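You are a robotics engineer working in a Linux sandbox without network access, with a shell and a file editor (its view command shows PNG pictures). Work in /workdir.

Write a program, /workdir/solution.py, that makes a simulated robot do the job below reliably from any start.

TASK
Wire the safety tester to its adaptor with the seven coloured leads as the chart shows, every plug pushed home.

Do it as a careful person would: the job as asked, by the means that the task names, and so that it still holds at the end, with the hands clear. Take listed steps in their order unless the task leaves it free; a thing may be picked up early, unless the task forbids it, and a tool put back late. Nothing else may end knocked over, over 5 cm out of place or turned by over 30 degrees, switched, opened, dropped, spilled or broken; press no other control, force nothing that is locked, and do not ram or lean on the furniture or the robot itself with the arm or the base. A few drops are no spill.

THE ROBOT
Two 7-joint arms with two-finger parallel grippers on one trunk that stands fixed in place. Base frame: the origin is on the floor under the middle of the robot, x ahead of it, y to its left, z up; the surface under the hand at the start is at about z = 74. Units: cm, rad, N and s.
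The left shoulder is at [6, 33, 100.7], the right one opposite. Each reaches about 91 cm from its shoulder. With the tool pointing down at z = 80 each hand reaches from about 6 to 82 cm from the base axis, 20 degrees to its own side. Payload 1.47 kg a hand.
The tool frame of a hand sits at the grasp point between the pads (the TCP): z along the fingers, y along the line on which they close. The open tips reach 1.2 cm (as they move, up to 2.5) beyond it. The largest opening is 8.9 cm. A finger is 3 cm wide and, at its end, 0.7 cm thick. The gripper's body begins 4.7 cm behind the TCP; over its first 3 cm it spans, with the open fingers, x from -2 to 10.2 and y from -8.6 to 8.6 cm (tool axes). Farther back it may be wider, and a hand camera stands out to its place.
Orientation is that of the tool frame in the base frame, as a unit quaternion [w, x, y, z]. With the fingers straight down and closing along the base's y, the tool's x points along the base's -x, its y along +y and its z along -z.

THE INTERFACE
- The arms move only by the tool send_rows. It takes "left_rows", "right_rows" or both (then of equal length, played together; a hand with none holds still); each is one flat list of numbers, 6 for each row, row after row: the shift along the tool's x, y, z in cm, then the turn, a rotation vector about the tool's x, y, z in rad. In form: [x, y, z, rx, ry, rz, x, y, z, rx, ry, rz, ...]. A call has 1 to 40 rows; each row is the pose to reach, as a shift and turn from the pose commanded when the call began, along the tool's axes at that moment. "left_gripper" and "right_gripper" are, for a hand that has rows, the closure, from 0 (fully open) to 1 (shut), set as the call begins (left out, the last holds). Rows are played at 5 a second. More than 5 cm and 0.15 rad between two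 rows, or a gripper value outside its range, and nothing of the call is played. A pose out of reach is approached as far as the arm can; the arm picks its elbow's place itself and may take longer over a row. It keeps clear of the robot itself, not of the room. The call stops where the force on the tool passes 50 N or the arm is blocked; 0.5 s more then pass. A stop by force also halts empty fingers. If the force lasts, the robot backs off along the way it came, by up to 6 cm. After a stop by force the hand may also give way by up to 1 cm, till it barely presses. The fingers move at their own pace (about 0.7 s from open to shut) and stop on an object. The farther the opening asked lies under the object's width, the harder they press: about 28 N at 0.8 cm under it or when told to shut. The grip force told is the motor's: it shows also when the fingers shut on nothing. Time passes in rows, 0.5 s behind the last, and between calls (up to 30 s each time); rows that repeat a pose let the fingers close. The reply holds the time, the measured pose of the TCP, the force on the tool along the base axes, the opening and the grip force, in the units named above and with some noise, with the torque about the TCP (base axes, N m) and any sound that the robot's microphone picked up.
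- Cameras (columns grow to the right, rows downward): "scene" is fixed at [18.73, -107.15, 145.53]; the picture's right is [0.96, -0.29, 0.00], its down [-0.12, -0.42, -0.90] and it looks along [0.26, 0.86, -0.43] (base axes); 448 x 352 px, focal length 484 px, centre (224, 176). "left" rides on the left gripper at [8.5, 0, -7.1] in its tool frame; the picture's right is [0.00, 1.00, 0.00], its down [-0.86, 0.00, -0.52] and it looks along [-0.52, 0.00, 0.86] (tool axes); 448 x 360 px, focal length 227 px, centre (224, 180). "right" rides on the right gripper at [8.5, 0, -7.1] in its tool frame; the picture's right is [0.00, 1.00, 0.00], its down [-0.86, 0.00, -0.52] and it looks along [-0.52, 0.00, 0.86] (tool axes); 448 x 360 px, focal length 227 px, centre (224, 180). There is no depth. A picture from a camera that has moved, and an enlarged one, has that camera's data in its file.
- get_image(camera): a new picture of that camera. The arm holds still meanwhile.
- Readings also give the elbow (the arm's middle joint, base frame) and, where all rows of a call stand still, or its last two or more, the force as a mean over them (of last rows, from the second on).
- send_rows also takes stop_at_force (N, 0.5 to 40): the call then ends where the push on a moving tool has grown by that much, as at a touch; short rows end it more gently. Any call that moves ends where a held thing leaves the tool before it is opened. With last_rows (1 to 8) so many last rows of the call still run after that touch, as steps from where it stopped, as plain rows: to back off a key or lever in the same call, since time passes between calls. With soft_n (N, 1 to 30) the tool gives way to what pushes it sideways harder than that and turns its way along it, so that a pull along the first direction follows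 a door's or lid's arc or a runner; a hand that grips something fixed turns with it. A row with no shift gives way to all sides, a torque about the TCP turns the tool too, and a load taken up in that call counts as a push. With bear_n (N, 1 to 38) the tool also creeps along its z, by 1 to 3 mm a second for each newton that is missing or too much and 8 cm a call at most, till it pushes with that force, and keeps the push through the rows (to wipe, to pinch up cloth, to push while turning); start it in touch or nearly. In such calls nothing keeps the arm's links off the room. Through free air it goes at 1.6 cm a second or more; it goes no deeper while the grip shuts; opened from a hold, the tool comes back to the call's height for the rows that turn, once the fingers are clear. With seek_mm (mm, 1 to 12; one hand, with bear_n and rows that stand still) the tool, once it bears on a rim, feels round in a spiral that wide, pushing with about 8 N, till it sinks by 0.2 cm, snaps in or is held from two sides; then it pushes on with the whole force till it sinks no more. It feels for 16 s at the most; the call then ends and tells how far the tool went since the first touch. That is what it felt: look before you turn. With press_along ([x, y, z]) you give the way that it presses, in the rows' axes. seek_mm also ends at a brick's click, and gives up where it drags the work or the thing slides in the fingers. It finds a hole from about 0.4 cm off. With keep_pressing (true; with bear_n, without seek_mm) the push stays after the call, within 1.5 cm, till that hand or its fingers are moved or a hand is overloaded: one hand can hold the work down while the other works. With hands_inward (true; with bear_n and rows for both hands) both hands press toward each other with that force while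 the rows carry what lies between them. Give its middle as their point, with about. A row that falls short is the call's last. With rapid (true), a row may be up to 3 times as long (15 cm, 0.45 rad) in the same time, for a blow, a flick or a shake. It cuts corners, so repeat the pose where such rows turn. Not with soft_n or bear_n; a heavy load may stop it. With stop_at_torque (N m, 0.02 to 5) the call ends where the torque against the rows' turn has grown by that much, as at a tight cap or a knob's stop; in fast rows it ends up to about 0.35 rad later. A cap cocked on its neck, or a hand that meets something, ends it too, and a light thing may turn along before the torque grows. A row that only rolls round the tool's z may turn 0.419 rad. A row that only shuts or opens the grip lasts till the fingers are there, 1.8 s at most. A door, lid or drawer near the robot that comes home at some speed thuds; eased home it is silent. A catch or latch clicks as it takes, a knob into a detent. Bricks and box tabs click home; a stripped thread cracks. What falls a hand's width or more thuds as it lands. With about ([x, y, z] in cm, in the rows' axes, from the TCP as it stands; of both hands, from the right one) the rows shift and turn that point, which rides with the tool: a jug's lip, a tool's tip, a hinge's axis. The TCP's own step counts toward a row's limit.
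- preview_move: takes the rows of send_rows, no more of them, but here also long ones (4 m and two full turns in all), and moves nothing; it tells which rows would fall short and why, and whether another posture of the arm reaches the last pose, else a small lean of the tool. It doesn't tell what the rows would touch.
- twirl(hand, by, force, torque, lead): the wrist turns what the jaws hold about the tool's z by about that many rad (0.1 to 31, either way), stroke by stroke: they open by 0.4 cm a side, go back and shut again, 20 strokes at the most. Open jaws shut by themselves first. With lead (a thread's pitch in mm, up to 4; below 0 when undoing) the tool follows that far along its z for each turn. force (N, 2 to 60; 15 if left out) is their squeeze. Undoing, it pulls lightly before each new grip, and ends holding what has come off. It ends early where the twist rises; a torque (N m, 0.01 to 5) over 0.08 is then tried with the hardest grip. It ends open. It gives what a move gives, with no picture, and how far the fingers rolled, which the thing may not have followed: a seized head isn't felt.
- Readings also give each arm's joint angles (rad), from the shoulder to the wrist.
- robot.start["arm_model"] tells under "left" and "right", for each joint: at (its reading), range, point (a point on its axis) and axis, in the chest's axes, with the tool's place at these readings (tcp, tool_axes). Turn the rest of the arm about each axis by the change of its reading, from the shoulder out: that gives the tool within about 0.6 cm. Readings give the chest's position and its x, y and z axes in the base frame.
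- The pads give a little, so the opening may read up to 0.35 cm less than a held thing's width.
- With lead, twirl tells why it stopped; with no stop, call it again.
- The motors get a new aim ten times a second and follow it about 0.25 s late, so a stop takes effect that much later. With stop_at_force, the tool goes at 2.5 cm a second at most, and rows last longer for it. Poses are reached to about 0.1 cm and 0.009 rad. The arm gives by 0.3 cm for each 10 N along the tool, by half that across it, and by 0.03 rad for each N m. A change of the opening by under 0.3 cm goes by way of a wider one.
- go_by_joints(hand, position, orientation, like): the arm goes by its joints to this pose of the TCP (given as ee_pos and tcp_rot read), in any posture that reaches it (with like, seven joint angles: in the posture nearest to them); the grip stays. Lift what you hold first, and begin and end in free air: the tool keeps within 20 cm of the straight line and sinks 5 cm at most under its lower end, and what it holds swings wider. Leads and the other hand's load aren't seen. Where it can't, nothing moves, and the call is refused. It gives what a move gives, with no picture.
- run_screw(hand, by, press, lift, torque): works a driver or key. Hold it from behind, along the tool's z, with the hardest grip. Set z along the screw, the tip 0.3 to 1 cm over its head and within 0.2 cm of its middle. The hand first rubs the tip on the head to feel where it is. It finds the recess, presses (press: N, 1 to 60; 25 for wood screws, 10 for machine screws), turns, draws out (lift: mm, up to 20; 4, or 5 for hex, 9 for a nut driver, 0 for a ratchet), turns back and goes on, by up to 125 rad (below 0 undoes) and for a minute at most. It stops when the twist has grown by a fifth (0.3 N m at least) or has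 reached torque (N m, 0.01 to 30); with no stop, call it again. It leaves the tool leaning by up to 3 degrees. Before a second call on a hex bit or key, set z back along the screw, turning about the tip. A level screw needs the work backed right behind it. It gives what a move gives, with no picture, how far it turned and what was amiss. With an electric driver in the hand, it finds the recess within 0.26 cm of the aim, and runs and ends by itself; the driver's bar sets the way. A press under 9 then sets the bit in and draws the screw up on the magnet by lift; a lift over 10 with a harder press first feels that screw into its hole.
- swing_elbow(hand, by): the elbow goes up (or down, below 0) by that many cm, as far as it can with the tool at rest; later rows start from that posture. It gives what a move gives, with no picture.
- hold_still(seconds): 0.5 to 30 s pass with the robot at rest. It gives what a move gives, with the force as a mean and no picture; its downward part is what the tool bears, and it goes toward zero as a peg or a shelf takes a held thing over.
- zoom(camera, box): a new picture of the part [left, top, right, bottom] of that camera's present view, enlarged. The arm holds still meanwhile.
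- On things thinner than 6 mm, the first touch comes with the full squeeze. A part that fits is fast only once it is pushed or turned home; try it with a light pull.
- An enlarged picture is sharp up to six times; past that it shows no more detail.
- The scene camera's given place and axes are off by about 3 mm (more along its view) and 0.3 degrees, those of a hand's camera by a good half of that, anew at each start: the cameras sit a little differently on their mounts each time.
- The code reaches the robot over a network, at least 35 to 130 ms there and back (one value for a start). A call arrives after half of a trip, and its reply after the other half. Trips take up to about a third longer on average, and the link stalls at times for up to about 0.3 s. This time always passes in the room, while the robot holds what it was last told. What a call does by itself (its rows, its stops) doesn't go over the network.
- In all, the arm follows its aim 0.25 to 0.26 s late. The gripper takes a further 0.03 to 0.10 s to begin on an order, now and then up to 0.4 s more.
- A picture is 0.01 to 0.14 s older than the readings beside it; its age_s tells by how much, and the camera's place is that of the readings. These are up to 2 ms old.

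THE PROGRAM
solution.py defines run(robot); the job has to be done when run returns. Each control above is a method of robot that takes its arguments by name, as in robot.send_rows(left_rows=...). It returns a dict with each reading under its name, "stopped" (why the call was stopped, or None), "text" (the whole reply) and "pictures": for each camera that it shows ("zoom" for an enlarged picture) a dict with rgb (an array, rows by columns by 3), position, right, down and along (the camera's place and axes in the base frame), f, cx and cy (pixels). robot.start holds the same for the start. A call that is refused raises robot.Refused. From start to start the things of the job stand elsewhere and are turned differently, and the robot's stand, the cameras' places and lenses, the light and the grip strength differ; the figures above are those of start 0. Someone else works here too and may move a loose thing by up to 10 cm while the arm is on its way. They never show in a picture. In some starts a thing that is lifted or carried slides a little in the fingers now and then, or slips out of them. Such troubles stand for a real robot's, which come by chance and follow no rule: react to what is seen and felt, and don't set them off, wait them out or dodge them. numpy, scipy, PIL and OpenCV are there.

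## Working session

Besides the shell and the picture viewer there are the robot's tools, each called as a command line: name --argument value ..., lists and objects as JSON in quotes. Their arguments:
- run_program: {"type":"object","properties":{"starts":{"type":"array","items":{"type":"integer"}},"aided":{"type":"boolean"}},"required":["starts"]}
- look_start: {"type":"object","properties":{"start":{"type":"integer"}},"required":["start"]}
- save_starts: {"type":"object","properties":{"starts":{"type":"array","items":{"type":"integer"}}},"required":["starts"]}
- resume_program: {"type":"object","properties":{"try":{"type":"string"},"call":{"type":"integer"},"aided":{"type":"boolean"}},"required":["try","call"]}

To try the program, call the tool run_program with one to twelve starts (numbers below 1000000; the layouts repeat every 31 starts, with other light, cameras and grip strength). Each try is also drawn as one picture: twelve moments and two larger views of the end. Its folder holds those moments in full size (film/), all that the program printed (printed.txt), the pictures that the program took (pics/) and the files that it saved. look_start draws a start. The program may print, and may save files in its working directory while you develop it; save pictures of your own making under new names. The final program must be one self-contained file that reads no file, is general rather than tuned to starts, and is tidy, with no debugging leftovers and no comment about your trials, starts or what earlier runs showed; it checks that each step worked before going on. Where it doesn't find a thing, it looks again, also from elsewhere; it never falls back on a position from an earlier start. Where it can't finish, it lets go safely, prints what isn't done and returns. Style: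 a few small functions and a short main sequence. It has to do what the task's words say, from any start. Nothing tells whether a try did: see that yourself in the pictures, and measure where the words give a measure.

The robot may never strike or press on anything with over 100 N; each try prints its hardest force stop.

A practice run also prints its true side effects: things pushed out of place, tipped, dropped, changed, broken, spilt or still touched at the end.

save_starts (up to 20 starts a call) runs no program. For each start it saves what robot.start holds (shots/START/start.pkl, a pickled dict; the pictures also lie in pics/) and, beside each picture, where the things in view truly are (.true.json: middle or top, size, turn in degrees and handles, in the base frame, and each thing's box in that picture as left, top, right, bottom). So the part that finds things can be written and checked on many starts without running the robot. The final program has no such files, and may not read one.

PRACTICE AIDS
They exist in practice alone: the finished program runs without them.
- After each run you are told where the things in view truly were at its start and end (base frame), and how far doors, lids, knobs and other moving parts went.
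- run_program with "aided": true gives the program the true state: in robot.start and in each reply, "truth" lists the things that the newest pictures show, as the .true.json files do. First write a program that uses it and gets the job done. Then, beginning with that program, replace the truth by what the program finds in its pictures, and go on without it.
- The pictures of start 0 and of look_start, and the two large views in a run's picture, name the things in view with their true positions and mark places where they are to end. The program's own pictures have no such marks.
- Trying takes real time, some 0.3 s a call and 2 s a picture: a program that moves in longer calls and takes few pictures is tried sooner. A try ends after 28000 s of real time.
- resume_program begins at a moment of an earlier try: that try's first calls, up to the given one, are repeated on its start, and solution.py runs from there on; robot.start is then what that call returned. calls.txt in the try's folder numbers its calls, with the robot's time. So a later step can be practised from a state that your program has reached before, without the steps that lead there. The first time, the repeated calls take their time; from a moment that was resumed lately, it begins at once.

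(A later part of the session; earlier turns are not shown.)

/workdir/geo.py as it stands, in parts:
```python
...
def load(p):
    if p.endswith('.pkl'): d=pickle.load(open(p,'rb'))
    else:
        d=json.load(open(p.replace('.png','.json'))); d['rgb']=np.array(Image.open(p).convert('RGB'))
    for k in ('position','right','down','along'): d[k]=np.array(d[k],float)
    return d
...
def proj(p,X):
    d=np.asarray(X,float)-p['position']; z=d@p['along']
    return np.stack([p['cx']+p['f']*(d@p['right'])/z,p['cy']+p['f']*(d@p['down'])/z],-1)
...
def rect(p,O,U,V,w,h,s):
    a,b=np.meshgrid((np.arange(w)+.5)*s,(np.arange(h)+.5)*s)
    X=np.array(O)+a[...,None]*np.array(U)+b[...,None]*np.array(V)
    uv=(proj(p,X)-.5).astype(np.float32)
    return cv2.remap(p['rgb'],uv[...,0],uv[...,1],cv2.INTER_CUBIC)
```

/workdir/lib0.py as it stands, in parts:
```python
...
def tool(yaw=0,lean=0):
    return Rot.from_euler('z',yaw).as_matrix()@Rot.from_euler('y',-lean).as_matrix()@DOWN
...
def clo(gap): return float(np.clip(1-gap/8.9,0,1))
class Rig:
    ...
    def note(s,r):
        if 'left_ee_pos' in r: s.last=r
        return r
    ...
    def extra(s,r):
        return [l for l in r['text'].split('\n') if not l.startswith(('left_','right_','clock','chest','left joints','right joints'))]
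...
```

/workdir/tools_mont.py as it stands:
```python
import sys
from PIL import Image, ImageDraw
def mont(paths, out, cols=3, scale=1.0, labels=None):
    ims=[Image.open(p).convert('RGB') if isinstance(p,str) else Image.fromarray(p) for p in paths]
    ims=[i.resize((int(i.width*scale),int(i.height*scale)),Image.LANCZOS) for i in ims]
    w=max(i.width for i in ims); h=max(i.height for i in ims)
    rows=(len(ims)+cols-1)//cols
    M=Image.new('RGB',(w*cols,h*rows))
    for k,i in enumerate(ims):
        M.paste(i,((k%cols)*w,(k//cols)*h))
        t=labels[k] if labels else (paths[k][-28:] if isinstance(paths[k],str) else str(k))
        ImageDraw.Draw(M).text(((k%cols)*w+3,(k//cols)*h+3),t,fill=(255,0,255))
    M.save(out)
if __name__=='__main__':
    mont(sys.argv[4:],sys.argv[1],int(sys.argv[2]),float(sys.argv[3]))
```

View /workdir/tmp/a.png

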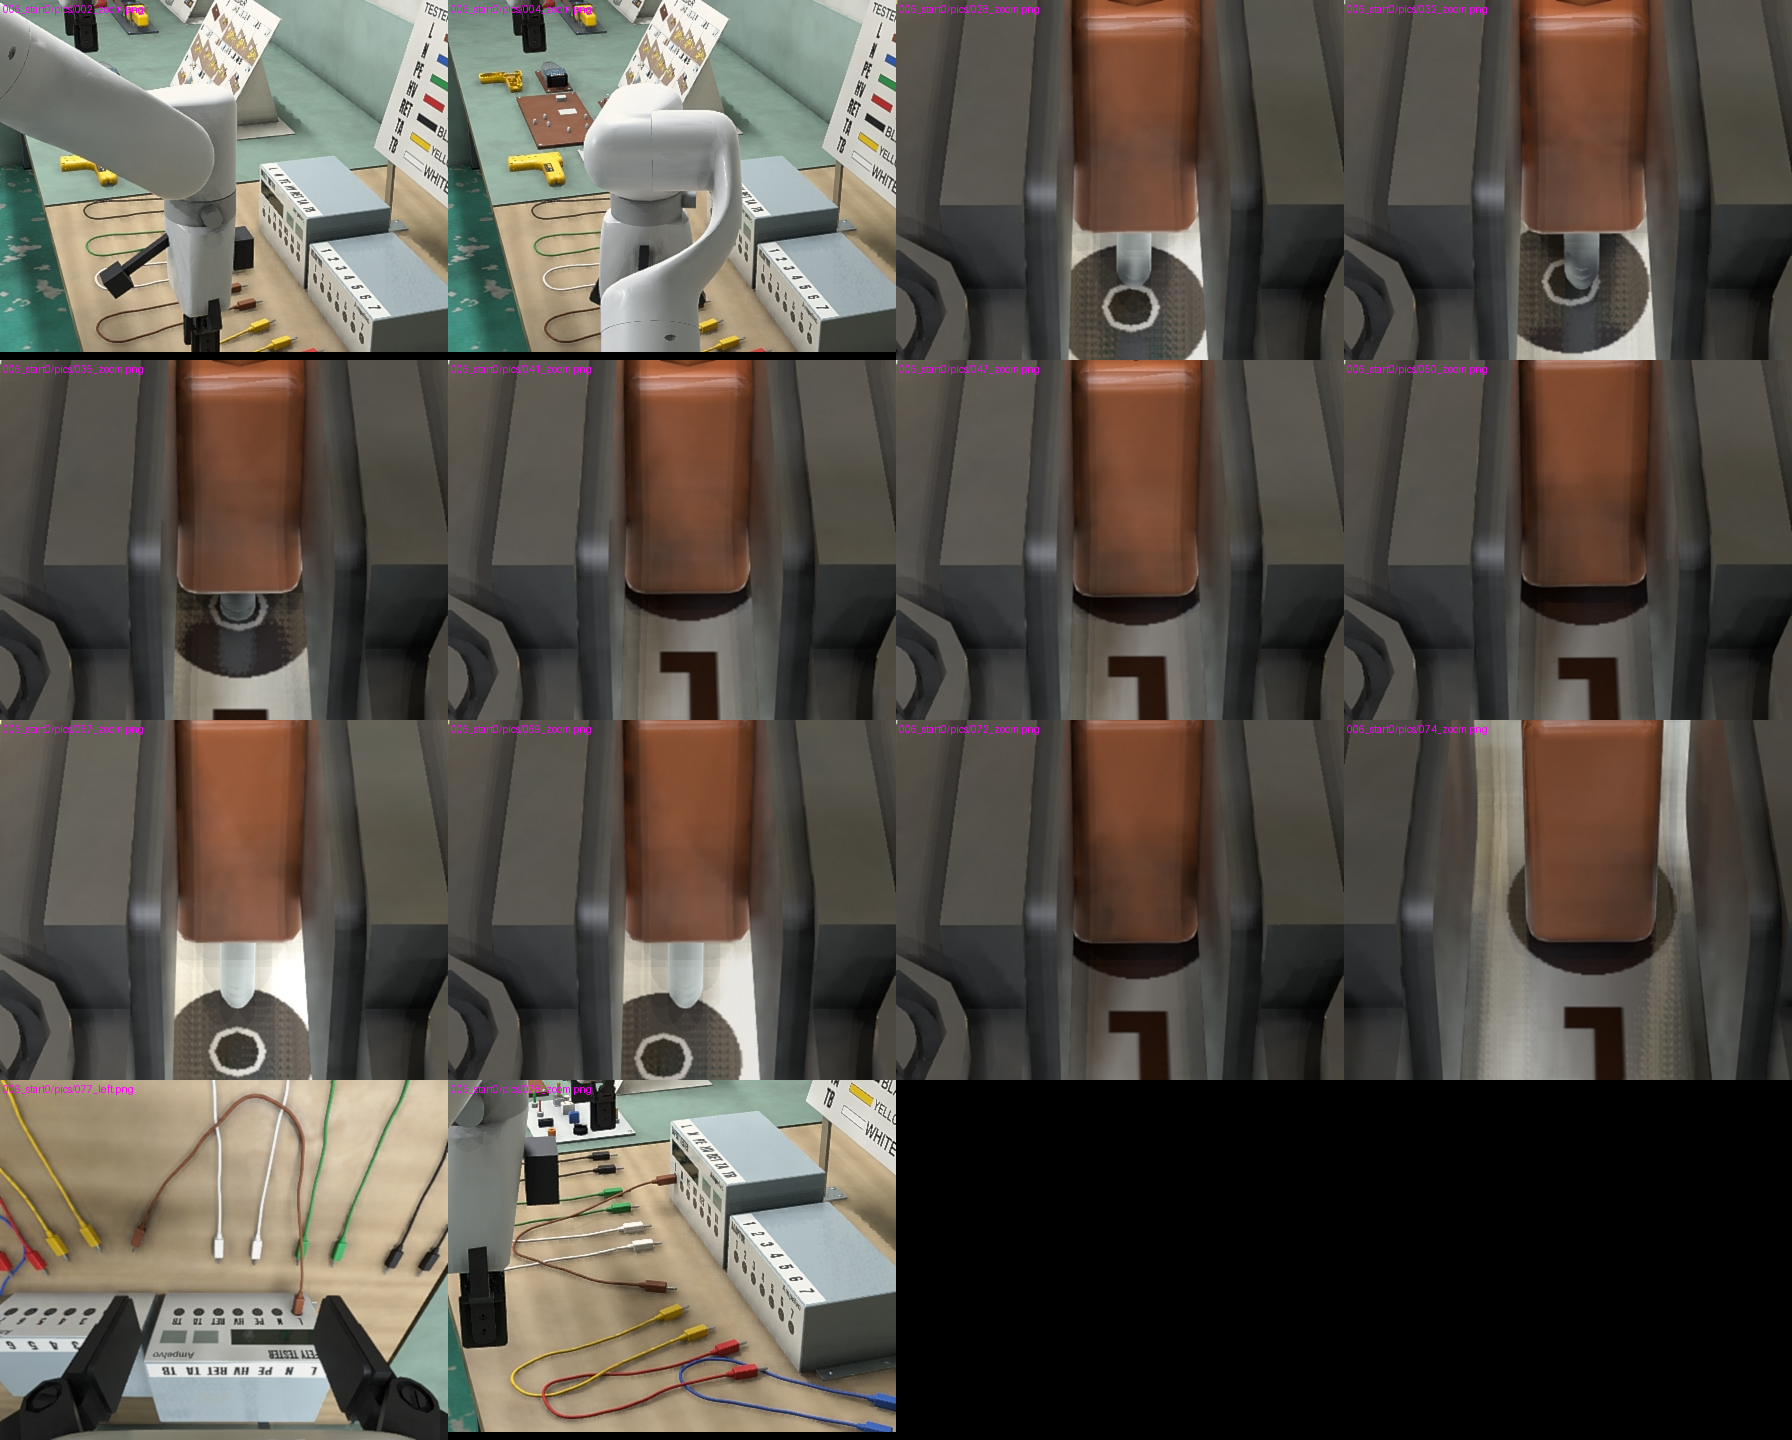

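```bash
cd /workdir; sed -n 3p runs/006_start0/printed.txt; cat > an_col.py <<'E'
from geo import *
import collections
np.set_printoptions(precision=2,suppress=True,linewidth=200)
S=collections.defaultdict(list); T=[]
for s in range(40):
    for c in ('left','right'):
        p=load(f'shots/{s}/pics/000_{c}.png'); t=json.load(open(f'shots/{s}/pics/000_{c}.true.json'))
        k=[k for k,v in t.items() if isinstance(v,list)][0]
        im=p['rgb'].astype(float); bg=cv2.medianBlur(p['rgb'],35).astype(float)
        for e in t[k]:
            if 'plug' in e['name'] and 'box' in e:
                a=np.deg2rad(e['yaw']+90); X=np.array(e['centre'])-.45*np.array([np.cos(a),np.sin(a),0])+[0,0,.3]
                u,v=proj(p,X)
                if 10<u<438 and 10<v<205:
                    u,v=int(u),int(v); col=im[v-1:v+2,u-1:u+2].reshape(-1,3).mean(0); b=bg[v-8,u]
                    S[e['name']].append(np.r_[col,b,s])
for n,v in S.items():
    v=np.array(v); r=np.log((v[:,:3]+4)/(v[:,3:6]+4)); f=np.c_[r.mean(1),r[:,0]-r[:,1],r[:,2]-r[:,1]]
    print(n,len(v),'rgb',np.median(v[:,:3],0),'bg',np.median(v[:,3:6],0)); print(np.percentile(f,[1,10,50,90,99],axis=0).T)
allb=np.vstack([np.array(v)[:,3:] for v in S.values()])
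print(np.percentile(allb[:,:3],[0,5,50,95,100],axis=0)); print(np.percentile(np.log(allb[:,[0,2]]/allb[:,[1]]),[0,5,50,95,100],axis=0))
print(sorted(set(allb[allb[:,0]>240,3])))
out=[]
for s in range(32):
    out.append(rect(load(f'shots/{s}/pics/000_left.png'),[85,60,74],[0,-1,0],[-1,0,0],440,280,.25))
from tools_mont import mont
mont(out,'tmp/a.png',4,1)
E
python3 an_col.py
```

```text
move right [ 40 -25  90] -> [ 39.92 -24.82  90.05] ang [-0.003  0.003 -0.157] F [0.1, -0.4, 1.1] gap 2.57 0.1 stop None clock 5.0 real 2.2 ['right hand out of reach, approached as far as the arm can: row 12 (row 12: joint 2, 7 at its end (1 is at the shoulder); short by 0.2 cm and 0.157 rad)']
brown test plug 148 rgb [137.72  85.33  58.67] bg [166. 146. 111.]
[[-0.82 -0.5  -0.44 -0.35 -0.22]
 [ 0.22  0.27  0.33  0.36  0.37]
 [-0.19 -0.13 -0.09 -0.04  0.03]]
green test plug 109 rgb [ 73.33 157.44  89.67] bg [172. 152. 116.]
[[-1.08 -0.52 -0.32 -0.27 -0.2 ]
 [-0.96 -0.92 -0.84 -0.71 -0.48]
 [-0.36 -0.32 -0.29 -0.26 -0.2 ]]
red test plug 143 rgb [188.22  59.56  52.44] bg [162. 136. 102.]
[[-0.6  -0.51 -0.43 -0.36 -0.28]
 [ 0.77  0.86  0.96  1.04  1.11]
 [ 0.07  0.11  0.16  0.21  0.25]]
black test plug 94 rgb [64.72 61.89 57.5 ] bg [183.  161.5 126. ]
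[[-1.63 -1.   -0.89 -0.73 -0.49]
 [-0.12 -0.11 -0.09 -0.04  0.  ]
 [ 0.02  0.13  0.19  0.22  0.25]]
blue test plug 34 rgb [ 51.56  87.06 158.89] bg [144. 128.  98.]
[[-0.37 -0.35 -0.3  -0.22 -0.14]
 [-0.73 -0.71 -0.66 -0.53 -0.4 ]
 [ 0.67  0.73  0.83  0.87  0.87]]
[[112.    94.    66.  ]
 [141.   118.    88.  ]
 [167.   146.   112.  ]
 [207.   181.65 141.  ]
 [255.   248.   193.  ]]
[[ 0.02 -0.46]
 [ 0.08 -0.36]
 [ 0.14 -0.27]
 [ 0.2  -0.2 ]
 [ 0.3  -0.14]]
[np.float64(3.0)]
```

View /workdir/tmp/a.png

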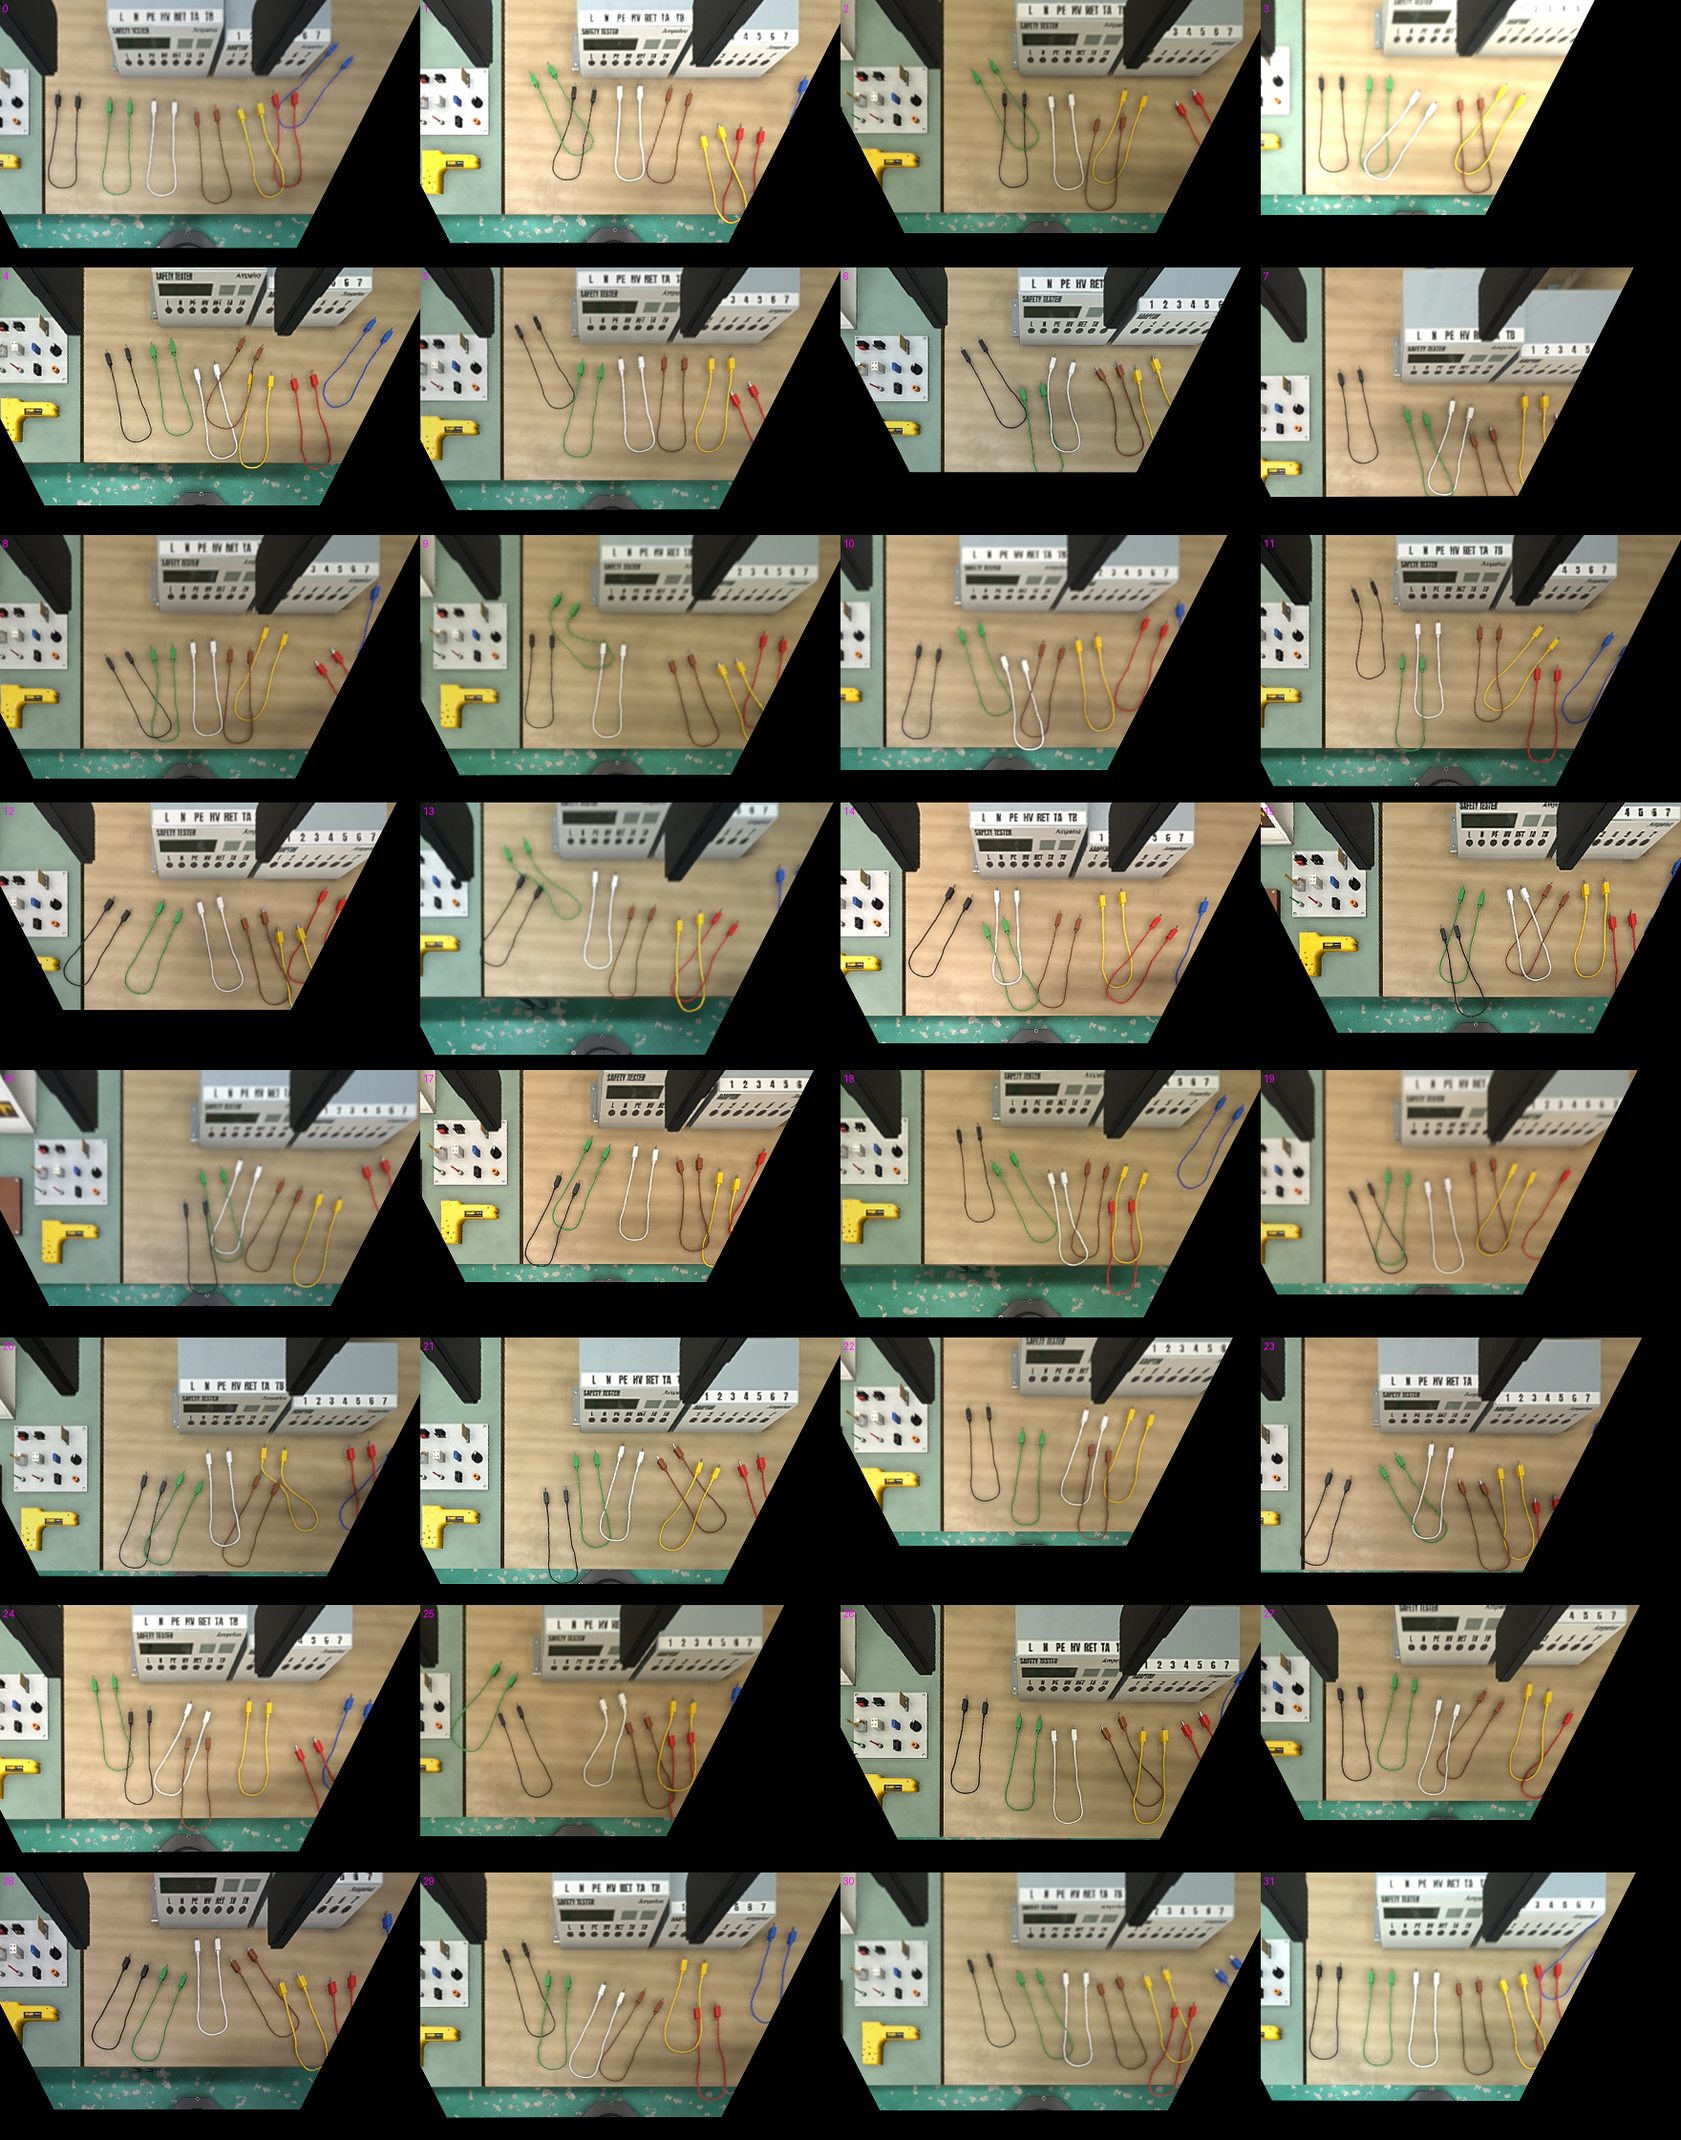

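```bash
cd /workdir; ls; cat > kin.py <<'E'
import numpy as np, pickle
from scipy.spatial.transform import Rotation as Rot
from scipy.optimize import least_squares
from lib0 import tool
st=pickle.load(open('shots/0/start.pkl','rb')); M=st['arm_model']; C=np.array(st['chest position'])
def fk(h,q):
    m=M[h]; R=np.eye(3); t=np.zeros(3); pts=[]
    for qi,a0,p,ax in zip(q,m['at'],m['point'],m['axis']):
        pts.append(R@np.array(p)+t+C)
        r=Rot.from_rotvec(np.array(ax)/np.linalg.norm(ax)*(qi-a0)).as_matrix()
        t=t+R@(np.array(p)-r@np.array(p)); R=R@r
    return R@np.array(m['tcp'])+t+C, R@np.array(m['tool_axes']).T, pts
def ik(h,p,R,q0,w=.05):
    lo,hi=np.array(M[h]['range']).T
    def f(q):
        P,Q,_=fk(h,q); return np.r_[P-p,30*Rot.from_matrix(Q@R.T).as_rotvec(),w*(q-q0)]
    s=least_squares(f,np.clip(q0,lo+.02,hi-.02),bounds=(lo+.01,hi-.01)); r=f(s.x)
    return s.x,np.linalg.norm(r[:3]),np.linalg.norm(r[3:6])/30
if __name__=='__main__':
    np.set_printoptions(precision=2,suppress=True,linewidth=200)
    q0=np.array([0.187, 0.532, -0.058, 1.812, 0.033, 0.792, -3.012])
    print(fk('left',q0))
    for p in [(62,28),(68,28),(58,44),(68,40),(70,45),(45,42),(48,15),(55,-10),(40,15),(36,5),(36,20),(36,-10),(68,0),(74,5)]:
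        ok=[]
        for sgn in (-1,1):
            q=q0.copy(); az=np.arctan2(p[1]-33,p[0]-6); last=None
            for yaw in az+.2+sgn*np.arange(0,3,.05):
                q,e,a=ik('left',np.r_[p,76.9],tool(yaw),q)
                if e>.1 or a>.01: break
                last=(round(yaw,2),q.copy(),fk('left',q)[2][3])
            ok.append(last)
        print(p,'az %.2f'%az,'dist %.1f'%np.hypot(p[1]-33,p[0]-6),ok[0],ok[1] and ok[1][0])
E
python3 kin.py
```

```text
an_col.py
geo.py
lib0.py
pics
runs
shots
solution.py
start0
tmp
tools_mont.py
(array([62.57, 25.42, 80.33]), array([[-1.  , -0.02,  0.01],
       [-0.02,  1.  ,  0.01],
       [-0.01,  0.  , -1.  ]]), [array([  6.  ,  33.01, 100.71]), array([  6.  ,  33.01, 100.71]), array([ 20.61,  30.25, 125.96]), array([ 25.1 ,  29.71, 123.31]), array([ 54.83,  26.16, 104.96]), array([ 54.83,  26.16, 104.96]), array([62.46, 25.34, 95.31])])
(62, 28) az -0.09 dist 56.2 (np.float64(-0.69), array([-0.9 ,  1.26,  1.35,  1.76, -1.29,  1.3 , -3.04]), array([ 27.62,  51.89, 108.6 ])) 3.06
(68, 28) az -0.08 dist 62.2 (np.float64(-0.58), array([-0.72,  1.33,  1.33,  1.46, -1.3 ,  1.37, -3.04]), array([ 30.93,  48.25, 106.41])) 3.07
(58, 44) az 0.21 dist 53.2 (np.float64(-0.44), array([-1.29,  1.26,  1.39,  1.89, -1.33,  1.31, -3.04]), array([ 18.81,  58.67, 108.69])) 3.36
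(68, 40) az 0.11 dist 62.4 (np.float64(-0.39), array([-0.91,  1.35,  1.36,  1.45, -1.32,  1.39, -3.04]), array([ 27.66,  52.76, 105.91])) 3.26
(70, 45) az 0.19 dist 65.1 (np.float64(-0.26), array([-0.9 ,  1.45,  1.43,  1.28, -1.41,  1.48, -3.04]), array([ 28.18,  52.65, 103.61])) 3.34
(45, 42) az 0.23 dist 40.0 (np.float64(-0.57), array([-1.68,  1.27,  1.51,  2.38, -1.41,  1.32, -3.04]), array([  8.07,  61.53, 108.97])) 3.38
(48, 15) az -0.40 dist 45.7 (np.float64(-1.15), array([-0.89,  1.29,  1.47,  2.18, -1.39,  1.33, -3.04]), array([ 27.85,  51.76, 108.29])) 2.75
(55, -10) az -0.72 dist 65.2 (np.float64(-1.17), array([ 0.01,  1.47,  1.46,  1.27, -1.44,  1.49, -3.04]), array([ 35.18,  27.63, 103.17])) 2.43
(40, 15) az -0.49 dist 38.5 (np.float64(-1.29), array([-1.01,  1.2 ,  1.5 ,  2.44, -1.37,  1.25, -3.04]), array([ 25.01,  53.44, 111.07])) 2.66
(36, 5) az -0.75 dist 41.0 (np.float64(-1.55), array([-0.68,  1.34,  1.52,  2.35, -1.44,  1.38, -3.04]), array([ 31.55,  46.9 , 107.1 ])) 2.4
(36, 20) az -0.41 dist 32.7 (np.float64(-1.26), array([ 1.87, -1.4 , -1.56,  2.63, -1.48,  1.43, -3.04]), array([ 19.6 ,  59.02, 105.71])) 2.74
(36, -10) az -0.96 dist 52.4 (np.float64(-1.61), array([-0.13,  1.21,  1.36,  1.92, -1.29,  1.26, -3.04]), array([ 34.25,  31.52, 109.97])) 2.19
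(68, 0) az -0.49 dist 70.2 (np.float64(-0.74), array([ 0.06,  1.36,  1.12,  0.87, -1.11,  1.38, -3.04]), array([ 34.77,  26.44, 104.63])) 2.66
(74, 5) az -0.39 dist 73.5 None None
```

```bash
cd /workdir; cat > probe_tail.py <<'E'
def both(g,goals,grip=None):
    rows={h:g.rows(h,*goals[h]) for h in goals}; n=max(len(r) for r in rows.values())//6
    a={}
    for h in goals:
        end=np.array(rows[h][-6:]); a[h+'_rows']=[float(x) for k in range(1,n+1) for x in end*k/n]+list(end)
        if grip is not None: a[h+'_gripper']=grip
    r=g.note(g.r.send_rows(**a))
    for h in goals: g.cmd[h]=(np.array(goals[h][0],float),goals[h][1])
    print([(r[h+'_ee_pos'],r[h+'_elbow']) for h in goals],g.extra(r))
def run(robot):
    g=Rig(robot)
    both(g,{'left':([44,15,94],tool(0,.45)),'right':([44,-15,94],tool(0,.45))},clo(2.4))
    for h in ('left','right'): robot.get_image(camera=h)
    both(g,{'left':([43,21,99],tool(0,0)),'right':([43,-21,99],tool(0,0))})
    for h in ('left','right'): robot.get_image(camera=h)
    both(g,{'left':([56,30,96],tool(0,0)),'right':([56,-30,96],tool(0,0))})
    for h in ('left','right'): robot.get_image(camera=h)
E
cat lib0.py probe_tail.py > solution.py
```

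```text
(no output)
```

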